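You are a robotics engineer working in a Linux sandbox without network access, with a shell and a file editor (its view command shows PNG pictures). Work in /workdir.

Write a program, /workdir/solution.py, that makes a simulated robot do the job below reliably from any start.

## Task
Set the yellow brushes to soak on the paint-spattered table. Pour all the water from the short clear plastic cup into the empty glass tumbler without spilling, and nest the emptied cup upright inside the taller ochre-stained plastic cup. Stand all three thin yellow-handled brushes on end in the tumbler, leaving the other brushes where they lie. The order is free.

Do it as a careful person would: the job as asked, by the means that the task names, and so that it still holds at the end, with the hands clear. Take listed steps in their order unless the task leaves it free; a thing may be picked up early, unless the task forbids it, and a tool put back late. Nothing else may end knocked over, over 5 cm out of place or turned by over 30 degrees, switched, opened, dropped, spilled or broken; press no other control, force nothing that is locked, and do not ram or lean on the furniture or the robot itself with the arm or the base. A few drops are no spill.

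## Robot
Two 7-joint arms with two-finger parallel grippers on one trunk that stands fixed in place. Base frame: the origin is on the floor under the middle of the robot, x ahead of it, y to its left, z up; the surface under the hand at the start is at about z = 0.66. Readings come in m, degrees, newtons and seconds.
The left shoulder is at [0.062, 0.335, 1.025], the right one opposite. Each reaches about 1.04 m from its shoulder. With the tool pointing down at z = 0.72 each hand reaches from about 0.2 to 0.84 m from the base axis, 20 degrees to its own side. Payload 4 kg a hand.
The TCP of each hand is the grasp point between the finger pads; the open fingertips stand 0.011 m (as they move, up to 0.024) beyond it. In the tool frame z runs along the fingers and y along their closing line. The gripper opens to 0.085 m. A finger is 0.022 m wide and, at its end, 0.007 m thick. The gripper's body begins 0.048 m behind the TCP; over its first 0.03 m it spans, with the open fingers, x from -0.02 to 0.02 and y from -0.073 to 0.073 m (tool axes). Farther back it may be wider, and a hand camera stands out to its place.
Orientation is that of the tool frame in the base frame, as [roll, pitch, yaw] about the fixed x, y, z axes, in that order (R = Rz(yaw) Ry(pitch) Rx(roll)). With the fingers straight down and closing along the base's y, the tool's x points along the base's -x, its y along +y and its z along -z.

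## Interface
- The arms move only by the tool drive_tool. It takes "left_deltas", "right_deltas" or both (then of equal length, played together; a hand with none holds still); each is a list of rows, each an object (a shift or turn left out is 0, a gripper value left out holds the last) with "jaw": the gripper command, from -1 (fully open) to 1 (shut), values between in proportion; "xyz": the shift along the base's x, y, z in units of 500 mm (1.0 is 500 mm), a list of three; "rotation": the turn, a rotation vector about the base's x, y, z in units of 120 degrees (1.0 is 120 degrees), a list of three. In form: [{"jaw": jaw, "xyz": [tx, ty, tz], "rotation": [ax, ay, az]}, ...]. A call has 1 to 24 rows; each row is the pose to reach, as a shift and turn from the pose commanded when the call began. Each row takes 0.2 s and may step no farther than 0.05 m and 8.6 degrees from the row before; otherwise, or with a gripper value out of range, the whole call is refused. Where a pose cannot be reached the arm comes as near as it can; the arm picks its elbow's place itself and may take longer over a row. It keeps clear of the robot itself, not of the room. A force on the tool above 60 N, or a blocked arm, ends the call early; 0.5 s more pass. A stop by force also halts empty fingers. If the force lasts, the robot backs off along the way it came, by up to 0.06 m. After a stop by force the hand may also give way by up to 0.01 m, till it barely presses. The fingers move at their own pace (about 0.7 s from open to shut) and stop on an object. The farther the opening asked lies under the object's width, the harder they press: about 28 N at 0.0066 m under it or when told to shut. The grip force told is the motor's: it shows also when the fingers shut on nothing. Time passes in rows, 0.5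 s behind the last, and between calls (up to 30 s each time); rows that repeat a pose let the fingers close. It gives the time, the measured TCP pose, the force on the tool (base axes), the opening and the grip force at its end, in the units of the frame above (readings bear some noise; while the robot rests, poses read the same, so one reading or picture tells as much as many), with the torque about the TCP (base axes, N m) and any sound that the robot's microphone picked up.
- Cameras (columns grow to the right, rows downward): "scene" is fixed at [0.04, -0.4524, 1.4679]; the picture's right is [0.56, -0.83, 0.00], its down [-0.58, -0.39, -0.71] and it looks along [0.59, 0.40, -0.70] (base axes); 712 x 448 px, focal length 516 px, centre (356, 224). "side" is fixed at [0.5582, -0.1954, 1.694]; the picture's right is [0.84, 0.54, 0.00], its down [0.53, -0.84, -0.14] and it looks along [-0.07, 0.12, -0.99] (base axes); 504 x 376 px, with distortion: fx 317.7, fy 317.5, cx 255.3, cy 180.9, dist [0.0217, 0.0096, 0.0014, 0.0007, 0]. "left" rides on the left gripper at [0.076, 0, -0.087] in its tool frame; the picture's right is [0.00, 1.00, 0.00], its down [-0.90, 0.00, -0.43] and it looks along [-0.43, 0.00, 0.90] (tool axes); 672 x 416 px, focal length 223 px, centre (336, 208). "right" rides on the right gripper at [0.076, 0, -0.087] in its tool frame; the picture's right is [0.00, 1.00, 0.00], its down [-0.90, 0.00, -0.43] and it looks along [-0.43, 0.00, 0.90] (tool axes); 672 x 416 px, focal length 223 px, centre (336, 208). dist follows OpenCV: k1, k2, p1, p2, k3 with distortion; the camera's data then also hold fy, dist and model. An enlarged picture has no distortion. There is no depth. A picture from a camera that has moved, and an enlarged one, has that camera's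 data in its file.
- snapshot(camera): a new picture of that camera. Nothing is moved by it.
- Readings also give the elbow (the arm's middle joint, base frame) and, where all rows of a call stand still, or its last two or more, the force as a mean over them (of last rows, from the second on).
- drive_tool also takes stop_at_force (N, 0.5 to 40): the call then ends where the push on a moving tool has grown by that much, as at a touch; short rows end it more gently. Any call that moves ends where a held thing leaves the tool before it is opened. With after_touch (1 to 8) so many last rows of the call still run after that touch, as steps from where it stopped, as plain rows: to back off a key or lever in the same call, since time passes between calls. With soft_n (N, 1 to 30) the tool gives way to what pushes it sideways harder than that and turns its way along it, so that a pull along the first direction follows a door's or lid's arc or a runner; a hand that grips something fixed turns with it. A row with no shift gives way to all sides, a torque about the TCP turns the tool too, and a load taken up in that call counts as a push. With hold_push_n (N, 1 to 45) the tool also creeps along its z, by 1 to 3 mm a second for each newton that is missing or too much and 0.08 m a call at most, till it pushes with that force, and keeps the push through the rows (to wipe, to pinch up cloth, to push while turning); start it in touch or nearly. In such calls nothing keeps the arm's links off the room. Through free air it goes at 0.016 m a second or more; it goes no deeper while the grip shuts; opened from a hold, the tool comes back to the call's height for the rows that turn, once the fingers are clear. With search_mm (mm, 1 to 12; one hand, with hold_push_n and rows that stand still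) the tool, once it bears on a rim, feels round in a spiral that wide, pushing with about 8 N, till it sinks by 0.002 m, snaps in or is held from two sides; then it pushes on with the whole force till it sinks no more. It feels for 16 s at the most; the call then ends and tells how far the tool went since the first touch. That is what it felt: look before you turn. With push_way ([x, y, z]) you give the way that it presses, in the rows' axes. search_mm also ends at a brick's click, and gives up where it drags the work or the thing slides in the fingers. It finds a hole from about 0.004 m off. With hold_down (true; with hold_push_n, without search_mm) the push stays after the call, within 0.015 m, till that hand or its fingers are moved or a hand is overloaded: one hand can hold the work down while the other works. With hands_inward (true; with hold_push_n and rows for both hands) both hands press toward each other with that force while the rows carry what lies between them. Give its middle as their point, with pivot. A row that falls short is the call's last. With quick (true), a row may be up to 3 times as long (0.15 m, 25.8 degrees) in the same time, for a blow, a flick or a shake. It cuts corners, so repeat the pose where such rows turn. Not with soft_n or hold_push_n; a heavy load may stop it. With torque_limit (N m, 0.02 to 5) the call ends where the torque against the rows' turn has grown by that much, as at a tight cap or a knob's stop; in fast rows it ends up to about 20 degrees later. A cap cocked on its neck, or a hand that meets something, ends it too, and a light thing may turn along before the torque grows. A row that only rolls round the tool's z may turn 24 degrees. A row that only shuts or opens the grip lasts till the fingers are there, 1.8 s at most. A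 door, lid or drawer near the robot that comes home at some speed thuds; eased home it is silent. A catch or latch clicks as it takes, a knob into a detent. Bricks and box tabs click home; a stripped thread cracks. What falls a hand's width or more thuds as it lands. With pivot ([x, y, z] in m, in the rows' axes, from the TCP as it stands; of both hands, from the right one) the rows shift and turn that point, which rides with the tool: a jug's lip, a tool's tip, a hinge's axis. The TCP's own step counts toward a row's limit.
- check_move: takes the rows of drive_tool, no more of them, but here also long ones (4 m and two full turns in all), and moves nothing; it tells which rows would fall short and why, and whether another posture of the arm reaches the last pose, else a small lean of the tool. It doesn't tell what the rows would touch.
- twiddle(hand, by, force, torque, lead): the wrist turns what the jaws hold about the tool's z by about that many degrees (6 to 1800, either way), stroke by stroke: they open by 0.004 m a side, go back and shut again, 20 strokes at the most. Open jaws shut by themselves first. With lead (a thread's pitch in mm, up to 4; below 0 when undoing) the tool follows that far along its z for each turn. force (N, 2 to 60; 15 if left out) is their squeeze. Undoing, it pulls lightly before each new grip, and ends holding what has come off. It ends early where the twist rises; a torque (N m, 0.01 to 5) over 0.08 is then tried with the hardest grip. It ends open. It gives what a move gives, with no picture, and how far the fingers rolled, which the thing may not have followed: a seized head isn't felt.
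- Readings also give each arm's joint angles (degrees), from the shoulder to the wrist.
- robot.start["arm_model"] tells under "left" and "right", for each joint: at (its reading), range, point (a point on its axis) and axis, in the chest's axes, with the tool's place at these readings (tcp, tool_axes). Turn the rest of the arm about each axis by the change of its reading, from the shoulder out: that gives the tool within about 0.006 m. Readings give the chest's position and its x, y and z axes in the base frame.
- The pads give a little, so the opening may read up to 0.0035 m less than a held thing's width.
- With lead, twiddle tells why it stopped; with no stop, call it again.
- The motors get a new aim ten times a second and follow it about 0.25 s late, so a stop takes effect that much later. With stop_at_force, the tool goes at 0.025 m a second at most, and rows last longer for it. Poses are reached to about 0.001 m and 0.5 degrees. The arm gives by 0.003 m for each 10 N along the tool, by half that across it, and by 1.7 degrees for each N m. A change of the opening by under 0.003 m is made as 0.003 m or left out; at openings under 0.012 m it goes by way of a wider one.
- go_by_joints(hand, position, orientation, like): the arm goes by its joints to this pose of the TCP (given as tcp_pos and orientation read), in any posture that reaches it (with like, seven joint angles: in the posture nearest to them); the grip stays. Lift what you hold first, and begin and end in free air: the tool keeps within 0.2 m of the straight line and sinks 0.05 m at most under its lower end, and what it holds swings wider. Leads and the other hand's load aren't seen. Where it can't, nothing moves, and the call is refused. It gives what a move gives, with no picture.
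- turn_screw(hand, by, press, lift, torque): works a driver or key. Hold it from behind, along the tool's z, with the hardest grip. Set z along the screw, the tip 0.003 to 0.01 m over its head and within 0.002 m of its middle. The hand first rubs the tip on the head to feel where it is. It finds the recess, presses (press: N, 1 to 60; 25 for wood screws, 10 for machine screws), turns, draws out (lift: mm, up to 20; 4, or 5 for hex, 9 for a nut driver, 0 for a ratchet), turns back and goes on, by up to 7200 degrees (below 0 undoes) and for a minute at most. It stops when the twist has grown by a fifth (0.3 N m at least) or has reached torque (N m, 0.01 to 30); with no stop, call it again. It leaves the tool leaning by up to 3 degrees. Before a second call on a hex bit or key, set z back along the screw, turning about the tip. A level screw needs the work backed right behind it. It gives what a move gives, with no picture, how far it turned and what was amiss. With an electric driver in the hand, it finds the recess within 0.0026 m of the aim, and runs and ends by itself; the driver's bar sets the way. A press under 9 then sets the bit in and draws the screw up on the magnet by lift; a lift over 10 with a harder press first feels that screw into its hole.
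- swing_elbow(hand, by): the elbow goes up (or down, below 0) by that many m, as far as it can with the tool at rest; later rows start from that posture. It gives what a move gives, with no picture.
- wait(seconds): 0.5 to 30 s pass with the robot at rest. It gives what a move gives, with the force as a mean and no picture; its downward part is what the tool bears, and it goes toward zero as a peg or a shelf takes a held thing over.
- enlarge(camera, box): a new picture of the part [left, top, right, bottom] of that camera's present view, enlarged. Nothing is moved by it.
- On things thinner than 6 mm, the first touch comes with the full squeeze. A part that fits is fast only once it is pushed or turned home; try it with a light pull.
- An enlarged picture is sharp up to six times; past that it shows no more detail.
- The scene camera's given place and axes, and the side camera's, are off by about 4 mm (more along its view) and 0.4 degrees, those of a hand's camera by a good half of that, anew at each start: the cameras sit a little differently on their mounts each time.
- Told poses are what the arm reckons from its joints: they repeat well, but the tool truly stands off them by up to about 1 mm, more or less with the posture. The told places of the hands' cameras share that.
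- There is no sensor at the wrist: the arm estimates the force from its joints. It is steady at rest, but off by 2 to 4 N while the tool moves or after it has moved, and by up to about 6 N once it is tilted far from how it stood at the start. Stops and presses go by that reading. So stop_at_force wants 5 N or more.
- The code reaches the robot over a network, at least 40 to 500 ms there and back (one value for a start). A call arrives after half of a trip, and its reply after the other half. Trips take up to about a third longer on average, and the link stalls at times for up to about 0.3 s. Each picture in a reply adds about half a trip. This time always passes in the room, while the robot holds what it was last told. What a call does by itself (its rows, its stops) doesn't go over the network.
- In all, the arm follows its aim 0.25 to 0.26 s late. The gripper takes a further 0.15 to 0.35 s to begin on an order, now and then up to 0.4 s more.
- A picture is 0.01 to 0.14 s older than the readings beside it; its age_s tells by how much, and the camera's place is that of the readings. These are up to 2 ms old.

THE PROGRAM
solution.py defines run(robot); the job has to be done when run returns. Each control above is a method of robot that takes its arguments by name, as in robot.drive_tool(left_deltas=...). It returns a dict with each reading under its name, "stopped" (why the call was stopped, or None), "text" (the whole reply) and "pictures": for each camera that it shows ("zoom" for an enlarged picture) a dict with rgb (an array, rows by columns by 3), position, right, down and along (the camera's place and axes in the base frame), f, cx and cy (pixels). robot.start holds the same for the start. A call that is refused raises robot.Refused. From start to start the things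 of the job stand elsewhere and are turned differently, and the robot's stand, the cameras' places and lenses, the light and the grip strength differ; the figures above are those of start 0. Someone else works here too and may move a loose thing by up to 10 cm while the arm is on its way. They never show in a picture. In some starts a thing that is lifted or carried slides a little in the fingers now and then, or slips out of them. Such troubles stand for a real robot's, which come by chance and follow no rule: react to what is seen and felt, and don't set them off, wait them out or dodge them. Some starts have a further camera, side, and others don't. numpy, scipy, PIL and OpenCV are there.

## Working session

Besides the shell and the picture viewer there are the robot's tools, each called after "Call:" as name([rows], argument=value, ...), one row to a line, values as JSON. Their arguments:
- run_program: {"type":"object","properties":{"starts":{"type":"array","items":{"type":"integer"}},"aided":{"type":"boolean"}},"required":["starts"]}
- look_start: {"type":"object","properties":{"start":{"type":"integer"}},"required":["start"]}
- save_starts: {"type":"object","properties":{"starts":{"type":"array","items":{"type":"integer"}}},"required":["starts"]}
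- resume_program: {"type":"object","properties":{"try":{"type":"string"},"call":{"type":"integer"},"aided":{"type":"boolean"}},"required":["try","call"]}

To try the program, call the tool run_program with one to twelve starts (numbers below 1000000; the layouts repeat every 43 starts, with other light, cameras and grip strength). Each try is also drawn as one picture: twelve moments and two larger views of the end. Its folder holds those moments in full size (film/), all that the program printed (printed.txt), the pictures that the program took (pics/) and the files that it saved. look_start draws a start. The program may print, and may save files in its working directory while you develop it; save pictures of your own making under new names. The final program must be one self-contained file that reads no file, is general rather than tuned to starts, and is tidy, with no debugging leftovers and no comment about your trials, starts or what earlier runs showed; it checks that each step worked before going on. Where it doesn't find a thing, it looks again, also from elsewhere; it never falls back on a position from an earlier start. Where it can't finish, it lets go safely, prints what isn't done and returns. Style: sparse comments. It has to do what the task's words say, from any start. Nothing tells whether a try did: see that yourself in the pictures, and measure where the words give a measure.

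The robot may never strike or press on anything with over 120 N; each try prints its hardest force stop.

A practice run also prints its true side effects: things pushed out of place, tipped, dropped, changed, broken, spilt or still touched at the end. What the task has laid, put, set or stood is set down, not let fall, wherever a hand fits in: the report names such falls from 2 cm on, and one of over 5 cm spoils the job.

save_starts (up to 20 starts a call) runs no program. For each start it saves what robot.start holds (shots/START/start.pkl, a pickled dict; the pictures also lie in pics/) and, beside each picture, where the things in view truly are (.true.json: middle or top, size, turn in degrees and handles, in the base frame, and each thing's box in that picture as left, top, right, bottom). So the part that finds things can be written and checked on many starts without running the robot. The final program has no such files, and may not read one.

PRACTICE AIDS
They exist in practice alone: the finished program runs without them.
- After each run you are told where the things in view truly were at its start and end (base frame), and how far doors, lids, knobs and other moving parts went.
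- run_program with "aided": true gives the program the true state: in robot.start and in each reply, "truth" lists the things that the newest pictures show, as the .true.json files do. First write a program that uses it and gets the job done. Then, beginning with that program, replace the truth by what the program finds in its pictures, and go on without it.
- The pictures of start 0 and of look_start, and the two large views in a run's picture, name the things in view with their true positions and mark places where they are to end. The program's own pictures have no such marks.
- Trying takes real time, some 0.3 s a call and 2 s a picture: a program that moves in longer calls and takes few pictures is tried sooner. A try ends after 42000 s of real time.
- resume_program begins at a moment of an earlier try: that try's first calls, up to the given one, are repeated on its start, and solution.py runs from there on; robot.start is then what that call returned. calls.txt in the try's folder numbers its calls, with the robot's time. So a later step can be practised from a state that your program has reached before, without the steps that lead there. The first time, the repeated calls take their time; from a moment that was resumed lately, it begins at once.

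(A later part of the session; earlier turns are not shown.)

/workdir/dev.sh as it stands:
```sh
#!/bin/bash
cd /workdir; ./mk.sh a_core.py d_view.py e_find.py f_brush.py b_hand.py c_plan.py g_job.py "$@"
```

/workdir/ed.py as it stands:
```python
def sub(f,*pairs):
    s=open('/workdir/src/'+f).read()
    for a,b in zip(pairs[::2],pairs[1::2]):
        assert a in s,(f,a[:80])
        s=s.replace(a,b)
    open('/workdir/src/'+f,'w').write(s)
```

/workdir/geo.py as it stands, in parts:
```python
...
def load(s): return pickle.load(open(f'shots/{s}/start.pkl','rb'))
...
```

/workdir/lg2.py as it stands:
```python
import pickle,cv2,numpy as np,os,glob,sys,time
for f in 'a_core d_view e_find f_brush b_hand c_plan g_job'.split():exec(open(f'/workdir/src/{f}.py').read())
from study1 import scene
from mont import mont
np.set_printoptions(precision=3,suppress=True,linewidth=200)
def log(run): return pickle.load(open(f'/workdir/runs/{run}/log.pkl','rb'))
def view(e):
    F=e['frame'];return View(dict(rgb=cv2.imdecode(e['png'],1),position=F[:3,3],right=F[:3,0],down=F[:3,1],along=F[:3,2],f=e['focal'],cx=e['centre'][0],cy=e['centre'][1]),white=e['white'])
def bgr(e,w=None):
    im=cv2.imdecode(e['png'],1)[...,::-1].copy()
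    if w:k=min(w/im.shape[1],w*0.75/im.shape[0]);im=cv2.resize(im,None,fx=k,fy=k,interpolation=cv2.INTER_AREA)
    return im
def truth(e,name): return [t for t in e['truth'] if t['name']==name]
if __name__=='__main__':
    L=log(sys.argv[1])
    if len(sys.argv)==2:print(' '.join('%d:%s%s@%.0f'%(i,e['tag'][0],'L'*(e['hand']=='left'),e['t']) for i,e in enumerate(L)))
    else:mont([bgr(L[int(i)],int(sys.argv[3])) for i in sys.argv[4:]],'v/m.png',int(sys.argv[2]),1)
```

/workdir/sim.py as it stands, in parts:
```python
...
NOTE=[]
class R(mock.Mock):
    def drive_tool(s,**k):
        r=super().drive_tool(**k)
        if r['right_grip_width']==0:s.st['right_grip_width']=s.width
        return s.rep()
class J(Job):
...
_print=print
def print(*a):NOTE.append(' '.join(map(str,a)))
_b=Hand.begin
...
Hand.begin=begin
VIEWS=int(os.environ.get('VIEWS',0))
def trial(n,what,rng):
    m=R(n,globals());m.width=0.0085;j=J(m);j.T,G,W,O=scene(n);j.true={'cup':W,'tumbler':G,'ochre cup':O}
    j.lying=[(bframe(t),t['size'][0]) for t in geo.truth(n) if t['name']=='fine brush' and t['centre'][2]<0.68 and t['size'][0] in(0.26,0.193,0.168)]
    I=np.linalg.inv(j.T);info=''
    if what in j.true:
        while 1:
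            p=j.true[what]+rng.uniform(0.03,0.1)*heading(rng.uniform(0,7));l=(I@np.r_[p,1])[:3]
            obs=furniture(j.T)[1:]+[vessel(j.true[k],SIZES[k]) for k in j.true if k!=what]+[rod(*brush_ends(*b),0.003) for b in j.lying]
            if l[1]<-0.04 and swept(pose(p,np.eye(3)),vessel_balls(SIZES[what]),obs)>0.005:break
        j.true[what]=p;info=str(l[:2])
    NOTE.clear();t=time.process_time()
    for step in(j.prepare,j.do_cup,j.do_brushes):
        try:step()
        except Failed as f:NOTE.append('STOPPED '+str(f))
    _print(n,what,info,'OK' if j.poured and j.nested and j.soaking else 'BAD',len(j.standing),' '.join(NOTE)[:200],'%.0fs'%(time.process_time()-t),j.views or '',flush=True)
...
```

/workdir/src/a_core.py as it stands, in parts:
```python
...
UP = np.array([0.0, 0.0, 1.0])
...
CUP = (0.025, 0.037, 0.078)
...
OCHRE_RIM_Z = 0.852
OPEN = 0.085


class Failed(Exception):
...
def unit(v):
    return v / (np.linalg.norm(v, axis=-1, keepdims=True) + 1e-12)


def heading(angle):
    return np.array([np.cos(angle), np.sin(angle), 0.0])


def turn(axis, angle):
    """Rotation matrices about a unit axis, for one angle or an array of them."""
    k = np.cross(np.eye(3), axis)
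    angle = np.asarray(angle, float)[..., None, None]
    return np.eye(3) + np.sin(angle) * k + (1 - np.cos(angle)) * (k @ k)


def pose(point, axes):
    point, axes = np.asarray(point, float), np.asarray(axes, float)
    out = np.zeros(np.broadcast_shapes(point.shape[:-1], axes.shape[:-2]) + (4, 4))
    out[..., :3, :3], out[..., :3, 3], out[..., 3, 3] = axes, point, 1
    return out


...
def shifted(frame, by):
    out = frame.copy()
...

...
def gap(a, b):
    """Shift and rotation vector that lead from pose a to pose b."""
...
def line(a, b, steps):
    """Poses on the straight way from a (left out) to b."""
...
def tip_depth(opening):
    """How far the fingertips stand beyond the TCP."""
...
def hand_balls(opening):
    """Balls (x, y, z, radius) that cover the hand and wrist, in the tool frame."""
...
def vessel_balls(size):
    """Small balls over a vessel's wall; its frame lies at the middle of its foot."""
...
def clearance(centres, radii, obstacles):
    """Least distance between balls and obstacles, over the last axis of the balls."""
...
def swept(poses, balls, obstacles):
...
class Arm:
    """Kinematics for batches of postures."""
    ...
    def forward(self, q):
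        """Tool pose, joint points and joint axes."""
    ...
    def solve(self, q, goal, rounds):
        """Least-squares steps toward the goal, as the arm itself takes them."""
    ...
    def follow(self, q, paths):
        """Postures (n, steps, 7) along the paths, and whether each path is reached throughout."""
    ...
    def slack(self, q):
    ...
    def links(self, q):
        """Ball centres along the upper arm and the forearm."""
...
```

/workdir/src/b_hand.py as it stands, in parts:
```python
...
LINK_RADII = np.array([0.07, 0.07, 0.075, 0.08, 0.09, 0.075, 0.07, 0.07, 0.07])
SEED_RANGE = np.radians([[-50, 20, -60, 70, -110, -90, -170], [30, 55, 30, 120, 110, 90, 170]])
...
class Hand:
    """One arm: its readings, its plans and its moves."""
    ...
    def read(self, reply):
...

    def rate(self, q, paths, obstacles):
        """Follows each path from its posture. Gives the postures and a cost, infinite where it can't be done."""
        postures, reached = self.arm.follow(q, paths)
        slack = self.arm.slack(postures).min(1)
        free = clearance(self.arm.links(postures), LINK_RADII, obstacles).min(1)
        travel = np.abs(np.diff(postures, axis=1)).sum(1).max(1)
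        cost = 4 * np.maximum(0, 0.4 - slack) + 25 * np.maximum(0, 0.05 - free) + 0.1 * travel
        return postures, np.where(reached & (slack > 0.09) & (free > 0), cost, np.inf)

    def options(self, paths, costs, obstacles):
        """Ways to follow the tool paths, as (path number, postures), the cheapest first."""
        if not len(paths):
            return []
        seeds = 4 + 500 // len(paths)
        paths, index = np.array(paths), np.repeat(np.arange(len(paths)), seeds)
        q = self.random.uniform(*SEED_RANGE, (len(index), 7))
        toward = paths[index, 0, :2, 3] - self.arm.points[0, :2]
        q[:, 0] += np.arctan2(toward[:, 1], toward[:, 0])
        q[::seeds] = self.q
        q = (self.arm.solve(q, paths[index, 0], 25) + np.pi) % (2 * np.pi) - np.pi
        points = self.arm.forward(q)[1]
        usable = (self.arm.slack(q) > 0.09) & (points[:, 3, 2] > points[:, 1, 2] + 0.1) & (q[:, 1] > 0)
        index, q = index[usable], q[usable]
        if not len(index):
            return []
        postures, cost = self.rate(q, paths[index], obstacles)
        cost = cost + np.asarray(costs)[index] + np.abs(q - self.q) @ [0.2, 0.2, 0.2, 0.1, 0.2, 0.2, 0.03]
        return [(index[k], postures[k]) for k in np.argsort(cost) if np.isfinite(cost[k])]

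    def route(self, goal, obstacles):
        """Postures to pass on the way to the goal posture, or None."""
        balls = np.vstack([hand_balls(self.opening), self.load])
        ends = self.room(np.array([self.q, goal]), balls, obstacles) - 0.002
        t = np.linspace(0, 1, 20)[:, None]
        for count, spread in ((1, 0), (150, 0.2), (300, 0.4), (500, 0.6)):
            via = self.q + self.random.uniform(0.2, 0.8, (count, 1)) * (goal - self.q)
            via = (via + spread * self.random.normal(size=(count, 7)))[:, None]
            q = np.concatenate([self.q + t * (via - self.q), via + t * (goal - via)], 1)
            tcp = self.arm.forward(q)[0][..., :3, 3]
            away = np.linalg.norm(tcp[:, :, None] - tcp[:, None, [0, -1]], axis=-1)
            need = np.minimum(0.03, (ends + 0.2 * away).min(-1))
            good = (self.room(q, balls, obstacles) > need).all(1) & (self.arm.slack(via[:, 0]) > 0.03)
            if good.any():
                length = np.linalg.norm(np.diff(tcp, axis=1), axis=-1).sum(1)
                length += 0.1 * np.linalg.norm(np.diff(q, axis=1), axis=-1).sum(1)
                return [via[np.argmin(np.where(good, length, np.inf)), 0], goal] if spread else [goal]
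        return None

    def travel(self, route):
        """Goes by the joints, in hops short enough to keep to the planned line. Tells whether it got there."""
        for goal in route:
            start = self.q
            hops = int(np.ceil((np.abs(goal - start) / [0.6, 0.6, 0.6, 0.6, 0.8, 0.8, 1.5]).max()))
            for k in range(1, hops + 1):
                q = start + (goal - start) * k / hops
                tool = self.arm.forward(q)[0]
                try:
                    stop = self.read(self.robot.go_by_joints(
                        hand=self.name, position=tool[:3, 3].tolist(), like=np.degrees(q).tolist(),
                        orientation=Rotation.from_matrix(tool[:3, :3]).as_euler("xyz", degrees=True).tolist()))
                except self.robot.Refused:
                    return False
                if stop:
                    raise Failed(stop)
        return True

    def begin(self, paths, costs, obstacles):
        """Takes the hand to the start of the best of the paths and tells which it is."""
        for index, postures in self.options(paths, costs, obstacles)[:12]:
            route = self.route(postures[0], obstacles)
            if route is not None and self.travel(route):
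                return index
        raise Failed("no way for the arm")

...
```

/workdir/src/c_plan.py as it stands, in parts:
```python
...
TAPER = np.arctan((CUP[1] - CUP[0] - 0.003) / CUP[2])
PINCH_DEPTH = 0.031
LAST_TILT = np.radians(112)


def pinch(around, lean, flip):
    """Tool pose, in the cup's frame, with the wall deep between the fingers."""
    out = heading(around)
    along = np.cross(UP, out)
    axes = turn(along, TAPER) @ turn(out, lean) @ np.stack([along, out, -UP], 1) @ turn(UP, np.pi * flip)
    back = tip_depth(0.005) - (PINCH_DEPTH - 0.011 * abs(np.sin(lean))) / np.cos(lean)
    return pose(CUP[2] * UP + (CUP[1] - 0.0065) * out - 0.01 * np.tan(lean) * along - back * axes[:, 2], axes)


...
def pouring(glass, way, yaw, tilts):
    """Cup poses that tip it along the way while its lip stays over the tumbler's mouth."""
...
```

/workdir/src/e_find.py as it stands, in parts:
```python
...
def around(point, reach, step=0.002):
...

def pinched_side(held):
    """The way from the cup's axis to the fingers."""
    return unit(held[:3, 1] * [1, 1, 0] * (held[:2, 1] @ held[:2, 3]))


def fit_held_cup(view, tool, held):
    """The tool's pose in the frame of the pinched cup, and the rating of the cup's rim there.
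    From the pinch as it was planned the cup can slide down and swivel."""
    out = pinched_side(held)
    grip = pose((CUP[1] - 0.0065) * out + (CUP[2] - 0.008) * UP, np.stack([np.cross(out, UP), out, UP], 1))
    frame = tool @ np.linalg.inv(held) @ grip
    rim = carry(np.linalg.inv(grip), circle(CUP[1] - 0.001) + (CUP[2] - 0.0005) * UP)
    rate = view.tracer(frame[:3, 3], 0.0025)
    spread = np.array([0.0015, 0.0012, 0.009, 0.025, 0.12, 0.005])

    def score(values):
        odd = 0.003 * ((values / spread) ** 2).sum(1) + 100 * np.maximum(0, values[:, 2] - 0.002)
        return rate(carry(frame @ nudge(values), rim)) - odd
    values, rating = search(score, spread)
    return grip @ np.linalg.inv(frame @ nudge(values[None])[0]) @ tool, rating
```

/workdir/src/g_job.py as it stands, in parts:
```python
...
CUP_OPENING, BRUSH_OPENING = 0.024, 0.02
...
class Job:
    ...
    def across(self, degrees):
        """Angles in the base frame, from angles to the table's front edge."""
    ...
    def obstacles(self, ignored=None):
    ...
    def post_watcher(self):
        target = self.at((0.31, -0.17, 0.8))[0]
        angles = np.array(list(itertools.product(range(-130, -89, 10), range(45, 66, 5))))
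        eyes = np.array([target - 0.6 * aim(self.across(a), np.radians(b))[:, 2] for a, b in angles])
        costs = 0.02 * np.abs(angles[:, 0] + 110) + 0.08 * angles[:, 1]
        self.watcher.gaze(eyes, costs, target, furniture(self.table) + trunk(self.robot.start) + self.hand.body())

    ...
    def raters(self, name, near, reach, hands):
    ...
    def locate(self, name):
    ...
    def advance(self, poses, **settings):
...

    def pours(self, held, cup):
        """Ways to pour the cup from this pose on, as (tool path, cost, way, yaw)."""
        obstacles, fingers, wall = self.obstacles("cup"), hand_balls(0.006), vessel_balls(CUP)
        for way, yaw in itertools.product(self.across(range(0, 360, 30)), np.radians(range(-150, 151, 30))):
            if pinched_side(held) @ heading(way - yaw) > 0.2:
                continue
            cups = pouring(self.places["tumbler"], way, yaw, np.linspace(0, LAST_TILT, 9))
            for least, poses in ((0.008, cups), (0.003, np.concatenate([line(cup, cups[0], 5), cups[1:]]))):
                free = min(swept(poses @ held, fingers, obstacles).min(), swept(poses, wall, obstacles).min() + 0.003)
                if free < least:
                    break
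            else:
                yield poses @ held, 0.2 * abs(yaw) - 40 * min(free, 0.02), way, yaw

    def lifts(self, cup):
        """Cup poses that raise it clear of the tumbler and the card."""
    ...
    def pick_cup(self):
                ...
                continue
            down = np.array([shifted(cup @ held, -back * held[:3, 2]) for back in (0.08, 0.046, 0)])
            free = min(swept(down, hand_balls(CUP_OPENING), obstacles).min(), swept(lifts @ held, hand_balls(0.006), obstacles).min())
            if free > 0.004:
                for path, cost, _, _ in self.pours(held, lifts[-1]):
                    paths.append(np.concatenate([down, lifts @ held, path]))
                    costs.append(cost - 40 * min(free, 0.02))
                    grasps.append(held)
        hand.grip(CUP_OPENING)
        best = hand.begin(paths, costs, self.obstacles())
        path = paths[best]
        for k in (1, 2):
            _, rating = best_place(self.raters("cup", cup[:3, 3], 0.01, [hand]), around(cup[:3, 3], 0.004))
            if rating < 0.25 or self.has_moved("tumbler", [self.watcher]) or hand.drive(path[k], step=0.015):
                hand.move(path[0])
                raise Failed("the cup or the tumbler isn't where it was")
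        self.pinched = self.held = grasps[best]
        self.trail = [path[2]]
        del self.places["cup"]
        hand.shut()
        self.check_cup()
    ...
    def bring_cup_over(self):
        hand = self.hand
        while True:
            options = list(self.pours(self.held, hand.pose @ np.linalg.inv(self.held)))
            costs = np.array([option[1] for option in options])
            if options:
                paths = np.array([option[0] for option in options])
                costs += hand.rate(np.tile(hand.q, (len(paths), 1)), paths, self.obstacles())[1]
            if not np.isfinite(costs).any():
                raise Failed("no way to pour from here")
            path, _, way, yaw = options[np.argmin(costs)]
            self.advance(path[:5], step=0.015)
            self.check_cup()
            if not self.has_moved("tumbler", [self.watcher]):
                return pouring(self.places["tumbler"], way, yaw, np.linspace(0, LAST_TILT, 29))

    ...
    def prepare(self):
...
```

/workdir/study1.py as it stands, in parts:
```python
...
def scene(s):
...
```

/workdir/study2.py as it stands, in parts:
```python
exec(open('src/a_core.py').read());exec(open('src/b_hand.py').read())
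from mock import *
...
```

```bash
cd /workdir && cat > t21.py <<'E'
from sim import *
from sim import _print as P
n=int(sys.argv[1])
m=R(n,globals());j=J(m);j.T,G,W,O=scene(n);j.true={'cup':W,'tumbler':G,'ochre cup':O};j.prepare();h=j.hand
P(np.degrees(h.arm.limits).round(),'watcher',np.degrees(j.watcher.q).round(),(np.linalg.inv(j.T)@j.watcher.pose)[:3,3])
I=np.linalg.inv(j.T);cup=pose(W,np.eye(3));obs,lifts=j.obstacles('cup'),j.lifts(cup);o=[]
for a,lean in itertools.product(range(0,360,15),(-32,32)):
    held=pinch(j.across(a),np.radians(lean),lean>0)
    down=np.array([shifted(cup@held,-b*held[:3,2]) for b in(0.08,0.046,0)])
    f=min(swept(down,hand_balls(CUP_OPENING),obs).min(),swept(lifts@held,hand_balls(0.006),obs).min())
    if f<=0.004:continue
    out=[]
    for p in j.pours(held,lifts[-1]):
        path=np.concatenate([down,lifts@held,p[0]])
        q=h.random.uniform(*SEED_RANGE,(60,7));q[:,0]+=0.8
        q=(h.arm.solve(q,np.repeat(path[:1],60,0),25)+np.pi)%(2*np.pi)-np.pi
        pts=h.arm.forward(q)[1];us=(h.arm.slack(q)>0.09)&(pts[:,3,2]>pts[:,1,2]+0.1)&(q[:,1]>0)
        if not us.any():out.append('noIK');continue
        Q,r=h.arm.follow(q[us],np.repeat(path[None],us.sum(),0))
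        sl=h.arm.slack(Q).min(1);fr=np.array([clearance(h.arm.links(Q),LINK_RADII,[ob]).min(1) for ob in j.obstacles()])
        k=np.argmax(r*1+np.minimum(sl,0.1)+np.minimum(fr.min(0),0.01));s=np.minimum(Q[k]-h.arm.limits[0],h.arm.limits[1]-Q[k])
        out.append('w%d,y%d:r%d s%.2f(j%d@%d) f%d(o%d)'%(round(np.degrees(p[2]-j.across(0))),round(np.degrees(p[3])),r[k],sl[k],s.min(0).argmin(),s.min(1).argmin(),1000*fr[:,k].min(),fr[:,k].argmin()))
    P(a,lean,*out[:5])
E
OMP_NUM_THREADS=1 python3 t21.py 32
```

```text
[[-175. -126. -175.    2. -175. -117. -175.]
 [ 175.  126.  175.  145.  175.  117.  175.]] watcher [164.  61. 159. 115. -13.  80. -66.] [0.251 0.181 1.167]
120 -32 w90,y60:r0 s-0.25(j3@11) f-48(o25) w120,y90:r0 s-1.85(j3@21) f15(o21) w120,y120:r0 s-0.32(j3@10) f-39(o25) w120,y150:r0 s-0.43(j3@9) f-119(o19) w150,y120:r0 s-0.28(j3@10) f30(o25)
135 -32 noIK noIK noIK noIK noIK
195 32 w90,y120:r0 s-1.52(j3@20) f-42(o25) w120,y120:r0 s-0.16(j4@21) f-2(o25) w120,y150:r0 s-0.31(j3@12) f36(o21) w150,y150:r0 s-0.28(j3@12) f28(o21)
210 32 w90,y90:r0 s-1.64(j3@20) f2(o25) w90,y120:r0 s-1.35(j3@20) f9(o25) w120,y90:r0 s-1.84(j3@19) f-59(o21) w120,y120:r0 s-1.88(j3@20) f-29(o25) w120,y150:r0 s-0.19(j3@12) f36(o21)
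225 32 w90,y90:r0 s-0.49(j3@13) f6(o25) w120,y90:r0 s-1.88(j3@20) f-27(o21) w120,y120:r0 s-0.29(j3@12) f35(o21) w120,y150:r0 s-0.31(j3@11) f35(o21) w150,y120:r0 s-0.29(j3@12) f24(o21)
240 32 w90,y60:r0 s-1.64(j3@20) f29(o21) w90,y90:r0 s-0.41(j3@12) f4(o25) w120,y60:r0 s-0.04(j3@12) f12(o21) w120,y90:r0 s-1.88(j3@20) f-11(o21) w120,y120:r0 s-0.10(j3@10) f35(o21)
255 32 w90,y60:r0 s-1.52(j3@20) f33(o21) w120,y60:r0 s-0.04(j3@11) f30(o21) w120,y90:r0 s-1.87(j3@21) f8(o25) w120,y120:r0 s-0.07(j3@10) f19(o25) w150,y90:r0 s-1.59(j3@20) f-17(o21)
330 -32 noIK noIK noIK w120,y-60:r0 s-0.04(j3@0) f-117(o19) noIK
345 -32 noIK noIK noIK noIK noIK
```

```bash
cd /workdir && cat > t22.py <<'E'
from sim import *
from sim import _print as P
for n in range(33):
    st=geo.load(n);T,G,W,O=scene(n);I=np.linalg.inv(T)
    S=[(I@np.r_[Arm(st,h).points[1],1])[:3] for h in('right','left')];l=lambda p:(I@np.r_[p,1])[:2]
    P(n,'yaw %.0f'%np.degrees(np.arctan2(T[1,0],T[0,0])),'R',S[0].round(2),'L',S[1][:2].round(2),'W',l(W).round(2),'G',l(G).round(2),'O',l(O).round(2),'dR %.2f dL %.2f'%tuple(np.linalg.norm(s[:2]-l(G)) for s in S))
E
python3 t22.py
```

```text
0 yaw 45 R [-0.24  0.04  1.02] L [0.24 0.51] W [ 0.3  -0.27] G [ 0.32 -0.15] O [ 0.21 -0.44] dR 0.60 dL 0.67
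1 yaw 45 R [-0.23 -0.01  1.02] L [0.24 0.46] W [ 0.31 -0.26] G [ 0.32 -0.16] O [ 0.21 -0.44] dR 0.57 dL 0.63
2 yaw 45 R [-0.24 -0.01  1.02] L [0.24 0.46] W [ 0.31 -0.26] G [ 0.33 -0.15] O [ 0.21 -0.44] dR 0.58 dL 0.62
3 yaw 45 R [-0.23 -0.01  1.02] L [0.24 0.46] W [ 0.31 -0.26] G [ 0.29 -0.17] O [ 0.21 -0.44] dR 0.55 dL 0.63
4 yaw 45 R [-0.23 -0.01  1.02] L [0.24 0.46] W [ 0.32 -0.26] G [ 0.33 -0.15] O [ 0.21 -0.44] dR 0.57 dL 0.62
5 yaw 45 R [-0.14 -0.01  1.02] L [0.34 0.46] W [ 0.3  -0.27] G [ 0.31 -0.15] O [ 0.21 -0.44] dR 0.47 dL 0.60
6 yaw 45 R [-0.23 -0.01  1.02] L [0.24 0.46] W [ 0.29 -0.25] G [ 0.33 -0.15] O [ 0.21 -0.44] dR 0.57 dL 0.62
7 yaw 45 R [-0.24 -0.01  1.02] L [0.24 0.46] W [ 0.31 -0.26] G [ 0.32 -0.12] O [ 0.21 -0.44] dR 0.57 dL 0.58
8 yaw 45 R [-0.24 -0.01  1.02] L [0.24 0.46] W [ 0.34 -0.24] G [ 0.31 -0.13] O [ 0.21 -0.44] dR 0.56 dL 0.60
9 yaw 45 R [-0.23 -0.01  1.02] L [0.24 0.46] W [ 0.32 -0.25] G [ 0.32 -0.14] O [ 0.21 -0.44] dR 0.57 dL 0.60
10 yaw 45 R [-0.19  0.08  1.02] L [0.29 0.56] W [ 0.31 -0.26] G [ 0.33 -0.15] O [ 0.21 -0.44] dR 0.56 dL 0.71
11 yaw 45 R [-0.19  0.03  1.02] L [0.29 0.51] W [ 0.29 -0.25] G [ 0.33 -0.16] O [ 0.21 -0.44] dR 0.55 dL 0.66
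12 yaw 45 R [-0.23 -0.01  1.02] L [0.24 0.46] W [ 0.31 -0.26] G [ 0.33 -0.15] O [ 0.21 -0.44] dR 0.57 dL 0.62
13 yaw 45 R [-0.19 -0.02  1.02] L [0.29 0.46] W [ 0.3  -0.27] G [ 0.3  -0.16] O [ 0.21 -0.44] dR 0.51 dL 0.62
14 yaw 45 R [-0.23 -0.01  1.02] L [0.24 0.46] W [ 0.31 -0.26] G [ 0.33 -0.17] O [ 0.21 -0.44] dR 0.58 dL 0.63
15 yaw 45 R [-0.23 -0.01  1.02] L [0.24 0.46] W [ 0.34 -0.24] G [ 0.31 -0.13] O [ 0.21 -0.44] dR 0.55 dL 0.59
16 yaw 45 R [-0.23 -0.01  1.02] L [0.24 0.46] W [ 0.33 -0.24] G [ 0.33 -0.15] O [ 0.21 -0.44] dR 0.57 dL 0.62
17 yaw 45 R [-0.24 -0.01  1.02] L [0.24 0.46] W [ 0.35 -0.25] G [ 0.31 -0.14] O [ 0.21 -0.44] dR 0.56 dL 0.60
18 yaw 45 R [-0.24 -0.01  1.02] L [0.24 0.46] W [ 0.35 -0.25] G [ 0.3  -0.13] O [ 0.21 -0.44] dR 0.56 dL 0.60
19 yaw 45 R [-0.19  0.03  1.02] L [0.29 0.51] W [ 0.31 -0.25] G [ 0.33 -0.16] O [ 0.21 -0.44] dR 0.55 dL 0.66
20 yaw 45 R [-0.23 -0.01  1.02] L [0.24 0.46] W [ 0.32 -0.24] G [ 0.32 -0.13] O [ 0.21 -0.44] dR 0.56 dL 0.60
21 yaw 90 R [-0.28  0.3   1.02] L [0.39 0.31] W [ 0.3  -0.26] G [ 0.32 -0.15] O [ 0.21 -0.44] dR 0.76 dL 0.47
22 yaw 45 R [-0.14  0.09  1.02] L [0.34 0.56] W [ 0.29 -0.24] G [ 0.3  -0.11] O [ 0.21 -0.44] dR 0.48 dL 0.66
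23 yaw 45 R [-0.24 -0.01  1.03] L [0.24 0.46] W [ 0.31 -0.26] G [ 0.33 -0.15] O [ 0.21 -0.44] dR 0.58 dL 0.62
24 yaw 45 R [-0.19 -0.02  1.02] L [0.29 0.46] W [ 0.3  -0.27] G [ 0.32 -0.15] O [ 0.21 -0.44] dR 0.53 dL 0.61
25 yaw 45 R [-0.24 -0.02  1.02] L [0.24 0.46] W [ 0.31 -0.26] G [ 0.33 -0.15] O [ 0.21 -0.44] dR 0.58 dL 0.62
26 yaw 45 R [-0.24  0.08  1.02] L [0.24 0.56] W [ 0.3  -0.27] G [ 0.34 -0.17] O [ 0.21 -0.44] dR 0.63 dL 0.73
27 yaw 45 R [-0.23 -0.01  1.02] L [0.24 0.46] W [ 0.31 -0.26] G [ 0.33 -0.15] O [ 0.21 -0.44] dR 0.57 dL 0.62
28 yaw 90 R [-0.28  0.3   1.02] L [0.39 0.31] W [ 0.3  -0.26] G [ 0.29 -0.13] O [ 0.21 -0.44] dR 0.72 dL 0.45
29 yaw 45 R [-0.14 -0.01  1.02] L [0.34 0.46] W [ 0.31 -0.25] G [ 0.32 -0.15] O [ 0.21 -0.44] dR 0.49 dL 0.61
30 yaw 45 R [-0.19  0.08  1.02] L [0.29 0.56] W [ 0.31 -0.26] G [ 0.31 -0.11] O [ 0.21 -0.44] dR 0.54 dL 0.67
31 yaw 45 R [-0.24 -0.01  1.02] L [0.24 0.46] W [ 0.31 -0.26] G [ 0.33 -0.15] O [ 0.21 -0.44] dR 0.59 dL 0.62
32 yaw 90 R [-0.28  0.3   1.02] L [0.39 0.3 ] W [ 0.31 -0.2 ] G [ 0.31 -0.11] O [ 0.21 -0.44] dR 0.72 dL 0.42
```

```bash
cd /workdir && cat > t23.py <<'E'
from sim import *
from sim import _print as P
for n in eval(sys.argv[1]):
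  m=R(n,globals());j=J(m);j.T,G,W,O=scene(n);j.true={'cup':W,'tumbler':G,'ochre cup':O};j.prepare();h=j.hand
  obs=j.obstacles('cup');P('start',n)
  for way in range(0,360,15):
    row=''
    for lean in(32,-32):
        held=pinch(0,np.radians(lean),lean>0)
        for rel in range(75,286,15):
            cups=pouring(G,j.across(way),j.across(way+rel),np.linspace(0,np.radians(float(sys.argv[2])),9))
            f=min(swept(cups@held,hand_balls(0.006),obs).min(),swept(cups,vessel_balls(CUP),obs).min()+0.003)
            row+='.' if f<0.008 else '#' if h.options([cups@held]*10,np.zeros(10),j.obstacles()) else 'x'
        row+='  '
    if set(row)-set('. '):P('%3d'%way,row)
E
export OMP_NUM_THREADS=1; python3 t23.py '[32,1]' 112 > /tmp/a.txt & python3 t23.py '[32,1]' 104 >/tmp/b.txt; wait; paste /tmp/a.txt /tmp/b.txt
```

```text
start 32	start 32
 60 ...............  ..x............  	  0 ...............  .....x.........  
 75 .........x.....  ...............  	 45 ...............  x..............  
 90 .........xxx...  xx.............  	 60 ...........x...  ..x............  
105 ......#xxxxxx..  xxxx...........  	 75 ........xx...x.  x..............  
120 .......xxxxxxxx  xxxxxx.........  	 90 ........xxxx...  xxx............  
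135 .......xxxxxxx.  xxxxx..........  	105 ......#xxxxxxx.  xxxx...........  
150 .......xxxxxx..  xxxx...........  	120 ......xxxxxxxxx  xxxxxx.........  
165 .......xxxxx...  xx....x........  	135 ......xxxxxxxx.  xxxxx..........  
180 .........xx....  x....xxx.......  	150 ......xxxxxxx..  xxxx...........  
195 ..............x  ....xxx........  	165 ......xxxxxx...  xx....xx.......  
210 .............xx  ...xxx.........  	180 .......xxxx....  x....xxx.......  
225 ............xx.  ..xxx..........  	195 ..............x  ....xxx........  
330 ...............  ..x............  	210 .............xx  ...xxx.........  
345 .............x.  ....x..........  	225 ...........xxx.  ..xxx..........  
start 1	240 ............x..  ...............  
  0 .............x.  ....x..........  	330 ............x..  ..xx...........  
 45 .......###.....  x..............  	345 .............x.  ....x..........  
 60 ......######...  ##.............  	start 1
 75 ......####.....  #..............  	  0 .............x.  ....x..........  
 90 ......###......  ...............  	 45 ......####.....  #..............  
105 .......#......x  .....xxx.......  	 60 ......######...  ##.............  
120 .......x.....xx  ...xxxx........  	 75 ......####.....  #..............  
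135 ............xxx  ..xxxx..x......  	 90 ......###......  ...............  
150 ..........xxxx.  .xxxx..x#......  	105 ......##......x  .....xxxx......  
165 .........xxxx..  xxx....##......  	120 ......x#.....xx  ...xxxx........  
180 ..........x....  .x....##.......  	135 ............xxx  ..xxxx..x......  
195 ..............#  .....#x........  	150 ..........xxxx.  .xxxx..x#......  
210 ..............#  .......#.......  	165 .........xxxx..  xxx....##......  
225 ............#..  ...............  	180 .........xx....  xx....###......  
330 ...............  .x.............  	195 ..............#  .....##.#......  
345 ...............  ...x...........  	210 .............##  ...x#..##......  
	240 ...............  ......#........  
	330 ...............  .x.............  
	345 ............x..  ..xx...........  
```

```bash
cd /workdir && cat > t24.py <<'E'
from sim import *
from sim import _print as P
for n in eval(sys.argv[1]):
  m=R(n,globals());j=J(m);j.T,G,W,O=scene(n);j.true={'cup':W,'tumbler':G,'ochre cup':O}
  j.hand,j.watcher=j.watcher,j.hand;j.table=j.T;j.places=dict(j.true);h=j.hand
  j.watcher.body=lambda:[]
  obs=j.obstacles('cup');P('start',n)
  for way in range(0,360,15):
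    row=''
    for lean in(32,-32):
        held=pinch(0,np.radians(lean),lean>0)
        for rel in range(75,286,15):
            cups=pouring(G,j.across(way),j.across(way+rel),np.linspace(0,np.radians(float(sys.argv[2])),9))
            f=min(swept(cups@held,hand_balls(0.006),obs).min(),swept(cups,vessel_balls(CUP),obs).min()+0.003)
            row+='.' if f<0.008 else '#' if h.options([cups@held]*10,np.zeros(10),j.obstacles()) else 'x'
        row+='  '
    if set(row)-set('. '):P('%3d'%way,row)
E
export OMP_NUM_THREADS=1; python3 t24.py '[32,1]' 112 > /tmp/a.txt & python3 t24.py '[21,28]' 112 >/tmp/b.txt; wait; paste /tmp/a.txt /tmp/b.txt;  python3 t23.py '[21]' 112 > /tmp/a.txt & python3 t23.py '[28]' 112 >/tmp/b.txt; wait; paste /tmp/a.txt /tmp/b.txt
```

```text
start 32	start 21
 60 ...............  ..x............  	  0 .............x.  ....x..........  
 75 .........x.....  ...............  	 45 .........x.....  ...............  
 90 .........xxx...  xx.............  	 60 .........xxx...  xx.............  
105 ......#####xx..  ##xx...........  	 75 .........xx....  x..............  
120 .......#####xxx  ###xxx.........  	 90 ......####.....  .....x.........  
135 .......#####x#.  ##x##..........  	105 .......##.....x  ....xx.........  
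150 .......######..  ###x...........  	120 .......#....#xx  ...#xx.........  
165 .......x####...  ##....x........  	135 ...........#x##  ..x##x.........  
180 .........x#....  #....##xx......  	150 ..........###x.  ###x...........  
195 ..............#  ....##xx.......  	165 ........####...  ###....x#......  
210 .............#x  ...##xxx.......  	180 ..........#....  ##....##.......  
225 ............xxx  ..xxxxxx.......  	195 ..............#  .....###.......  
240 .............xx  ....xxx........  	210 .............x#  ....####.......  
330 ...............  ..x............  	225 ............xxx  ....x..........  
345 .............x.  ....x..........  	240 ..............x  ...............  
start 1	330 ...............  .x.............  
  0 .............x.  ....x..........  	345 ............x..  ...x...........  
 45 .......###.....  x..............  	start 28
 60 ......x##xxx...  xx.............  	 45 .........xx....  x..............  
 75 ......##xx.....  x..............  	 60 ...........xx..  ..x............  
 90 ......#xx......  ...............  	 75 .........xx....  xx.............  
105 .......x......x  .....xxx.......  	 90 ......#..#x....  #....x.........  
120 .......x.....xx  ...xxxx........  	105 ......####...xx  ...xx..........  
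135 ............xxx  ..xxxx..x......  	120 .......##..##xx  ..##xx.........  
150 ..........xxxx.  .xxxx..##......  	135 .......##.##x##  ##x##x.........  
165 .........xxxx..  xxx....##......  	150 .......######x.  ###x#.x........  
180 ..........x....  .x....x#.......  	165 ........x####..  ###..##x#......  
195 ..............#  .....###.......  	180 ..........x...#  .#..#x###......  
210 ..............x  .....###.......  	195 .............##  ...####x.......  
225 ............xx.  ....x..........  	210 ..............x  ....#xxx.......  
240 ..............x  ...............  	225 ...........xx..  ..xx...........  
330 ...............  .x.............  	240 .............xx  ....x..........  
345 ...............  ...x...........  	345 ............x..  ...x...........  
start 21	start 28
  0 .............x.  ....x..........  	 45 .........#x....  x..............  
 45 .........x.....  ...............  	 60 ...........xx..  ..x............  
 60 .........#xx...  #x.............  	 75 .........xx....  xx.............  
 75 .........xx....  x..............  	 90 ......#..xx....  x....x.........  
 90 ......##xx.....  .....x.........  	105 ......#xxx...xx  ...xx..........  
105 .......xx.....x  ....xx.........  	120 .......xx..xxxx  ..xxxx.........  
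120 .......x....xxx  ...xxx.........  	135 .......xx.xxxxx  xxxxxx.........  
135 ...........xxxx  ..xxxx.........  	150 .......xxxxxxx.  xxxxx.x........  
150 ..........xxxx.  xxxx...........  	165 ........xxxxx..  xxx..xxxx......  
165 ........xxxx...  xxx....xx......  	180 ..........x...x  .x..xxxx#......  
180 ..........x....  xx....xx.......  	195 .............xx  ...xxx##.......  
195 ..............x  .....xx#.......  	210 ..............x  ....x..#.......  
210 .............xx  ....xx##.......  	225 ...........xx..  ..xx...........  
225 ............xx#  ....x..........  	345 ............x..  ...x...........  
240 ..............x  ...............  	
330 ...............  .x.............  	
345 ............x..  ...x...........  	
```

```bash
cd /workdir && python3 - <<'E'
from ed import sub
import re
sub('c_plan.py','''def pinch(around, lean, flip):
    """Tool pose, in the cup's frame, with the wall deep between the fingers."""
    out = heading(around)
    along = np.cross(UP, out)
    axes = turn(along, TAPER) @ turn(out, lean) @ np.stack([along, out, -UP], 1) @ turn(UP, np.pi * flip)
    back = tip_depth(0.005) - (PINCH_DEPTH - 0.011 * abs(np.sin(lean))) / np.cos(lean)
    return pose(CUP[2] * UP + (CUP[1] - 0.0065) * out - 0.01 * np.tan(lean) * along - back * axes[:, 2], axes)
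''','''def pinch(lean):
    """Tool pose, in the cup's frame, with the wall on the x side deep between the fingers.
    The tool leans along the wall, over its camera."""
    out, along, _ = np.eye(3)
    axes = turn(along, TAPER) @ turn(out, lean) @ np.stack([along, out, -UP], 1) @ turn(UP, np.pi * (lean > 0))
    back = tip_depth(0.005) - (PINCH_DEPTH - 0.011 * abs(np.sin(lean))) / np.cos(lean)
    return pose(np.array([PINCH_RADIUS, -0.01 * np.tan(lean), CUP[2]]) - back * axes[:, 2], axes)
''','PINCH_DEPTH = 0.031\n','')
sub('a_core.py','OPEN = 0.085\n','OPEN = 0.085\nPINCH_RADIUS, PINCH_DEPTH = 0.0305, 0.031\n')
sub('e_find.py','''def pinched_side(held):
    """The way from the cup's axis to the fingers."""
    return unit(held[:3, 1] * [1, 1, 0] * (held[:2, 1] @ held[:2, 3]))


''','','''    out = pinched_side(held)
    grip = pose((CUP[1] - 0.0065) * out + (CUP[2] - 0.008) * UP, np.stack([np.cross(out, UP), out, UP], 1))
''','''    grip = pose([PINCH_RADIUS, 0, CUP[2] - 0.008], np.eye(3))
''','[0.0015, 0.0012, 0.009, 0.025, 0.12, 0.005]','[0.0012, 0.0015, 0.009, 0.12, 0.025, 0.005]')
s=open('src/g_job.py').read()
a=s.index('    def pours(self');b=s.index('        hand.grip(CUP_OPENING)')
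s=s[:a]+'''    def cup_room(self, cups, held, obstacles):
        """Least clearance of the hand and the cup on each path of cup poses."""
        return np.minimum(swept(cups @ held, hand_balls(0.008), obstacles),
                          swept(cups, vessel_balls(CUP), obstacles) + 0.003).min(-1)

    def pours(self, held, starts):
        """Ways to pour from these cup poses on, as (number of the start, tool path, cost, way, yaw)."""
        obstacles = self.obstacles("cup")
        angles = np.array([(way, way + side) for way in self.across(range(0, 360, 15))
                           for side in np.radians(range(75, 286, 15))])
        tips = np.array([pouring(self.places["tumbler"], *pair, np.linspace(0, LAST_TILT, 9)) for pair in angles])
        free = self.cup_room(tips, held, obstacles)
        angles, tips, free = (values[free > 0.008] for values in (angles, tips, free))
        for number, start in enumerate(starts if len(tips) else []):
            transits = np.array([line(start, cups[0], 5) for cups in tips])
            room = np.minimum(free, self.cup_room(transits, held, obstacles))
            turns = np.linalg.norm(gap(start, tips[:, 0])[1], axis=1)
            for k in np.nonzero((room > 0.003) & (turns < 2.8))[0]:
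                path = np.concatenate([transits[k], tips[k, 1:]]) @ held
                yield number, path, 0.2 * turns[k] - 40 * min(room[k], 0.02), *angles[k]

    def lifts(self, foot):
        """Places that the cup's foot passes as it rises clear of the tumbler and the card."""
        rise = foot + 0.025 * UP
        ways = np.array([[*np.linspace(foot, rise, 4)[1:], *np.linspace(rise, foot + self.table[:3, :3] @ (x, y, 0.115), 4)[1:]]
                         for x, y in itertools.product((0, -0.02, 0.02), (0.03, 0.015, 0))])
        free = swept(pose(ways, np.eye(3)), vessel_balls(CUP), self.obstacles("cup")[1:]).min(1)
        return ways[np.argmax(np.minimum(free, 0.012))]

    def pick_cup(self):
        hand, foot = self.hand, self.locate("cup")
        obstacles = self.obstacles("cup")
        cups = pose(np.vstack([foot, self.lifts(foot)]), turn(UP, self.across(np.arange(0, 360, 7.5)))[:, None])
        paths, costs, grasps = [], [], []
        for held in map(pinch, np.radians([-32, 32])):
            down = cups[:, :1] @ np.array([shifted(held, -back * held[:3, 2]) for back in (0.08, 0.046, 0)])
            up = cups[:, 1:] @ held
            free = np.minimum(swept(down, hand_balls(CUP_OPENING), obstacles).min(1), swept(up, hand_balls(0.008), obstacles).min(1))
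            usable = np.nonzero(free > 0.004)[0]
            for number, path, cost, _, _ in self.pours(held, cups[usable, -1]):
                k = usable[number]
                paths.append(np.concatenate([down[k], up[k], path]))
                costs.append(cost - 40 * min(free[k], 0.02))
                grasps.append(held)
'''+s[b:]
s=s.replace('self.raters("cup", cup[:3, 3], 0.01, [hand]), around(cup[:3, 3], 0.004))','self.raters("cup", foot, 0.01, [hand]), around(foot, 0.004))')
a=s.index('            options = list(self.pours(');b=s.index('            self.advance(path[:5]')
s=s[:a]+'''            options = list(self.pours(self.held, [hand.pose @ np.linalg.inv(self.held)]))
            costs = np.array([option[2] for option in options])
            if options:
                paths = np.array([option[1] for option in options])
                costs += hand.rate(np.tile(hand.q, (len(paths), 1)), paths, self.obstacles(), 0.04)[1]
            if not np.isfinite(costs).any():
                raise Failed("no way to pour from here")
            _, path, _, way, yaw = options[np.argmin(costs)]
'''+s[b:]
s=s.replace('''        angles = np.array(list(itertools.product(range(-130, -89, 10), range(45, 66, 5))))
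''','''        shoulders = [np.linalg.norm(hand.arm.points[1] - target) for hand in (self.hand, self.watcher)]
        if shoulders[0] > shoulders[1] + 0.12:
            self.hand, self.watcher = self.watcher, self.hand
        best = -110 if self.watcher.name == "left" else -20
        angles = np.array(list(itertools.product(range(best - 20, best + 21, 10), range(45, 66, 5))))
''').replace('np.abs(angles[:, 0] + 110)','np.abs(angles[:, 0] - best)')
open('src/g_job.py','w').write(s)
sub('b_hand.py','def rate(self, q, paths, obstacles):','def rate(self, q, paths, obstacles, least_slack=0.09):','reached & (slack > 0.09)','reached & (slack > least_slack)')
E
export OMP_NUM_THREADS=1; (python3 sim.py none '[32,0,19]' > /tmp/a.txt 2>&1 & python3 sim.py none '[21,28,30]' > /tmp/b.txt 2>&1; wait); cat /tmp/a.txt /tmp/b.txt
```

```text
Trying again: the fingers don't hold one brush
Trying again: the fingers don't hold one brush
Trying again: the fingers don't hold one brush
Trying again: the fingers don't hold one brush
32 none  BAD 0 pp685 nt14 ph26 ph26 ph26 ph26 ph26 STOPPED the fingers don't hold one brush 15s 
0 none  OK 3 pp117 nt14 ph30 sh67 ph18 sh37 ph6 sh20 9s 
19 none  OK 3 pp199 nt14 ph34 sh67 ph16 sh33 ph4 sh24 13s 
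Trying again: the fingers don't hold one brush
Trying again: the fingers don't hold one brush
Trying again: the fingers don't hold one brush
Trying again: the fingers don't hold one brush
21 none  BAD 0 pp103 nt14 ph19 ph19 ph19 ph19 ph19 STOPPED the fingers don't hold one brush 40s 
Trying again: the fingers don't hold one brush
Trying again: the fingers don't hold one brush
Trying again: the fingers don't hold one brush
Trying again: the fingers don't hold one brush
28 none  BAD 0 pp392 nt14 ph20 ph20 ph20 ph20 ph20 STOPPED the fingers don't hold one brush 11s 
30 none  OK 3 pp695 nt11 ph23 sh76 ph14 sh40 ph6 sh29 18s 
```

```bash
cd /workdir && python3 - <<'E'
s=open('sim.py').read()
s=s.replace("        if r['right_grip_width']==0:s.st['right_grip_width']=s.width","        for h in('left','right'):\n            if r[h+'_grip_width']==0:s.st[h+'_grip_width']=s.width")
s=s.replace("def print(*a):NOTE.append(' '.join(map(str,a)))","import builtins,lg2\nlg2.print=lambda *a:NOTE.append(' '.join(map(str,a)))")
open('sim.py','w').write(s)
E
export OMP_NUM_THREADS=1; (python3 sim.py none '[32,5]' > /tmp/a.txt 2>&1 & python3 sim.py none '[21,28]' > /tmp/b.txt 2>&1; wait); cat /tmp/a.txt /tmp/b.txt
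```

```text
32 none  OK 3 pp685 nt14 ph26 sh65 ph14 FAIL stand_brush n33 Trying again: no way for the arm ph14 FAIL stand_brush n33 Trying again: no way for the arm ph14 sh33 ph6 sh22 192s 
5 none  OK 3 pp123 nt14 ph33 sh66 ph15 sh4 ph3 sh12 53s 
21 none  BAD 2 pp103 nt14 ph19 sh54 ph14 sh29 ph6 FAIL stand_brush n17 Trying again: no way for the arm ph6 FAIL stand_brush n17 Trying again: no way for the arm ph6 FAIL stand_brush n17 Trying again: no way for the 332s 
28 none  OK 3 pp392 nt14 ph20 sh45 ph9 sh27 ph1 sh7 34s 
```

```bash
cd /workdir && cat > t25.py <<'E'
from sim import *
from sim import _print as P
_r=Hand.route
def route(self,goal,obs):
    t0=time.process_time();r=_r(self,goal,obs)
    if r is None:
        balls=np.vstack([hand_balls(self.opening),self.load]);q=np.linspace(self.q,goal,12)
        R=np.array([self.room(q,balls,[o]) for o in obs])
        P('NO',sys._getframe(2).f_code.co_name,np.degrees(self.q).round(),np.degrees(goal).round(),(1000*R.min(0)).round(),R.argmin(0),'%.1fs'%(time.process_time()-t0))
        C.append(1)
        if len(C)>3:sys.exit()
    return r
C=[]
Hand.route=route
trial(int(sys.argv[1]),'none',None)
E
export OMP_NUM_THREADS=1; (python3 t25.py 21 > /tmp/a.txt 2>&1 & python3 t25.py 32 > /tmp/b.txt 2>&1; wait); cat /tmp/a.txt /tmp/b.txt
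```

```text
NO begin [-10.  58. -81.  59.  75.  87.  90.] [ 73.  75.  69.  54. 159. -95.  75.] [ 37. -29. -54. -50. -52. -50. -53. -33. -39. -27. -12.   0.] [10  9  9  8  8 12 12 25 25 25 25 25] 2.8s
NO begin [12. 62. -7. 50. 23. 96. 42.] [  6.  49. -51. 114. 119.  76.  50.] [12. 12. 19. 27. 29. 27. 19.  1. -3. -4.  2. 29.] [27 27  4  4  4  4  4  4  4  4  4 25] 5.9s
NO begin [12. 62. -7. 50. 23. 96. 42.] [  3.  52. -55. 114. 120.  80.  52.] [12. 10. 19. 25. 26. 26. 23.  7. -2. -5. -2. 29.] [27 27 27  4  4  4  4  4  4  4  4 25] 6.0s
NO begin [12. 62. -7. 50. 23. 96. 42.] [  3.  52. -56. 114. 120.  81.  52.] [12. 10. 19. 25. 25. 26. 23.  9. -3. -4. -3. 29.] [27 27 27  4  4  4  4  4  4  4  4 25] 6.0s
NO begin [  20.   39.  -12.  113.   16.   29. -133.] [  79.   51.   46.  113.   49.   58. -139.] [21. 15. 15. 13. 11.  5.  5.  5. -2. -6. -2. 34.] [27 27 27 27 27 27 27 27 27 27 27 19] 3.4s
NO begin [  77.   58.   33.  114. -134.  -54.   21.] [  -6.   48.  -59.   58. -145.  -94.  -71.] [ 42.  40.  11. -11. -27. -32. -38. -34. -26.   1.  37.  37.] [20 25 25 25 25 25 25 25 25 25 20 20] 2.9s
NO begin [  34.   43.   12.  101.  -14.   37. -104.] [  74.   61.   44.  101.   36.   66. -128.] [ 31.  10. -10. -11. -12. -13. -16. -15.  -9.  -9.   3.  23.] [27 27 27 27 27 25 25 25 25 27 27 25] 3.8s
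NO begin [  34.   43.   12.  101.  -14.   37. -104.] [  74.   74.   63.   87.   10.   80. -118.] [ 31.   5. -19. -24. -21. -22. -26. -23. -18. -19.   2.  24.] [27 27 27 27 27 25 25 25 27 27 27 25] 3.9s
```

```bash
cd /workdir && python3 - <<'E'
s=open('src/b_hand.py').read()
a=s.index('    def route(self');b=s.index('    def travel(self')
s=s[:a]+'''    def route(self, goal, obstacles):
        """Postures to pass on the way to the goal posture, or None. Breeds random ways till one is clear."""
        balls = np.vstack([hand_balls(self.opening), self.load])
        ends = self.room(np.array([self.q, goal]), balls, obstacles) - 0.002
        ways = np.linspace(self.q, goal, 4)[None]
        for spread in (0.3, 0.5, 0.3, 0.3, 0.2, 0.2, 0.1, 0.1, 0):
            q = np.moveaxis(np.linspace(ways[:, :-1], ways[:, 1:], 14), 0, 2).reshape(len(ways), -1, 7)
            tcp = self.arm.forward(q)[0][..., :3, 3]
            away = np.linalg.norm(tcp[:, :, None] - tcp[:, None, [0, -1]], axis=-1)
            need = np.minimum(0.03, (ends + 0.15 * away).min(-1))
            lack = np.maximum(0, need - self.room(q, balls, obstacles)).sum(1)
            length = sum(np.linalg.norm(np.diff(x, axis=1), axis=-1).sum(1) for x in (tcp, 0.1 * q))
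            order = np.argsort(length + 20 * lack + 10 * (lack > 0))
            if not lack[order[0]]:
                return ways[order[0], 1:] if len(ways) > 1 else [goal]
            ways = np.resize(ways[order[:5]], (80, 4, 7))
            ways[5:, 1:3] += spread * (self.random.normal(size=(75, 1, 7)) + self.random.normal(size=(75, 2, 7)) / 2)
            ways[:, 1:3] = np.clip(ways[:, 1:3], *self.arm.limits + [[0.05], [-0.05]])
        return None

'''+s[b:]
s=s.replace('''        for index, postures in self.options(paths, costs, obstacles)[:12]:
            route = self.route(postures[0], obstacles)
            if route is not None and self.travel(route):
                return index
''','''        tried = []
        for index, goal in self.options(paths, costs, obstacles):
            if len(tried) < 8 and all(np.abs(goal - other).max() > 0.3 for other in tried):
                tried.append(goal)
                route = self.route(goal, obstacles)
                if route is not None and self.travel(route):
                    return index
''').replace('as (path number, postures)','as (path number, first posture)').replace('''        postures, cost = self.rate(q, paths[index], obstacles)
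        cost = cost + np.asarray(costs)[index] + np.abs(q - self.q) @ [0.2, 0.2, 0.2, 0.1, 0.2, 0.2, 0.03]
        return [(index[k], postures[k]) for k''','''        cost = self.rate(q, paths[index], obstacles) + np.asarray(costs)[index]
        cost += np.abs(q - self.q) @ [0.2, 0.2, 0.2, 0.1, 0.2, 0.2, 0.03]
        return [(index[k], q[k]) for k''').replace('"""Follows each path from its posture. Gives the postures and a cost, infinite where it can\'t be done."""','"""The cost of following each path from its posture, infinite where it can\'t be done."""').replace('return postures, np.where(reached','return np.where(reached')
open('src/b_hand.py','w').write(s)
from ed import sub
sub('g_job.py','self.obstacles(), 0.04)[1]','self.obstacles(), 0.04)')
s=open('sim.py').read()
s=s.replace("VIEWS=int(","""_r=Hand.route
def route(self,goal,obs):
    r=_r(self,goal,obs)
    if r is None:NOTE.append('x')
    return r
Hand.route=route
VIEWS=int(""")
open('sim.py','w').write(s)
E
export OMP_NUM_THREADS=1; (python3 sim.py none '[32,5,8]' > /tmp/a.txt 2>&1 & python3 sim.py none '[21,28,31]' > /tmp/b.txt 2>&1; wait); cat /tmp/a.txt /tmp/b.txt
```

```text
32 none  OK 3 pp685 nt14 ph26 x sh65 ph14 sh31 ph6 sh20 18s 
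5 none  BAD 1 pp123 nt14 ph33 sh66 ph15 FAIL stand_brush n0 Trying again: no way for the arm ph15 FAIL stand_brush n0 Trying again: no way for the arm ph15 FAIL stand_brush n0 Trying again: no way for the arm ph15  8s 
8 none  OK 3 pp193 nt14 ph29 sh69 ph14 sh37 ph6 sh16 8s 
21 none  OK 3 x pp103 nt14 ph19 sh54 ph14 sh27 ph6 sh19 16s 
28 none  OK 3 pp392 nt14 ph20 sh45 ph9 sh27 ph1 sh7 13s 
31 none  OK 3 pp107 nt14 ph36 sh67 ph18 sh34 ph6 sh16 7s 
```

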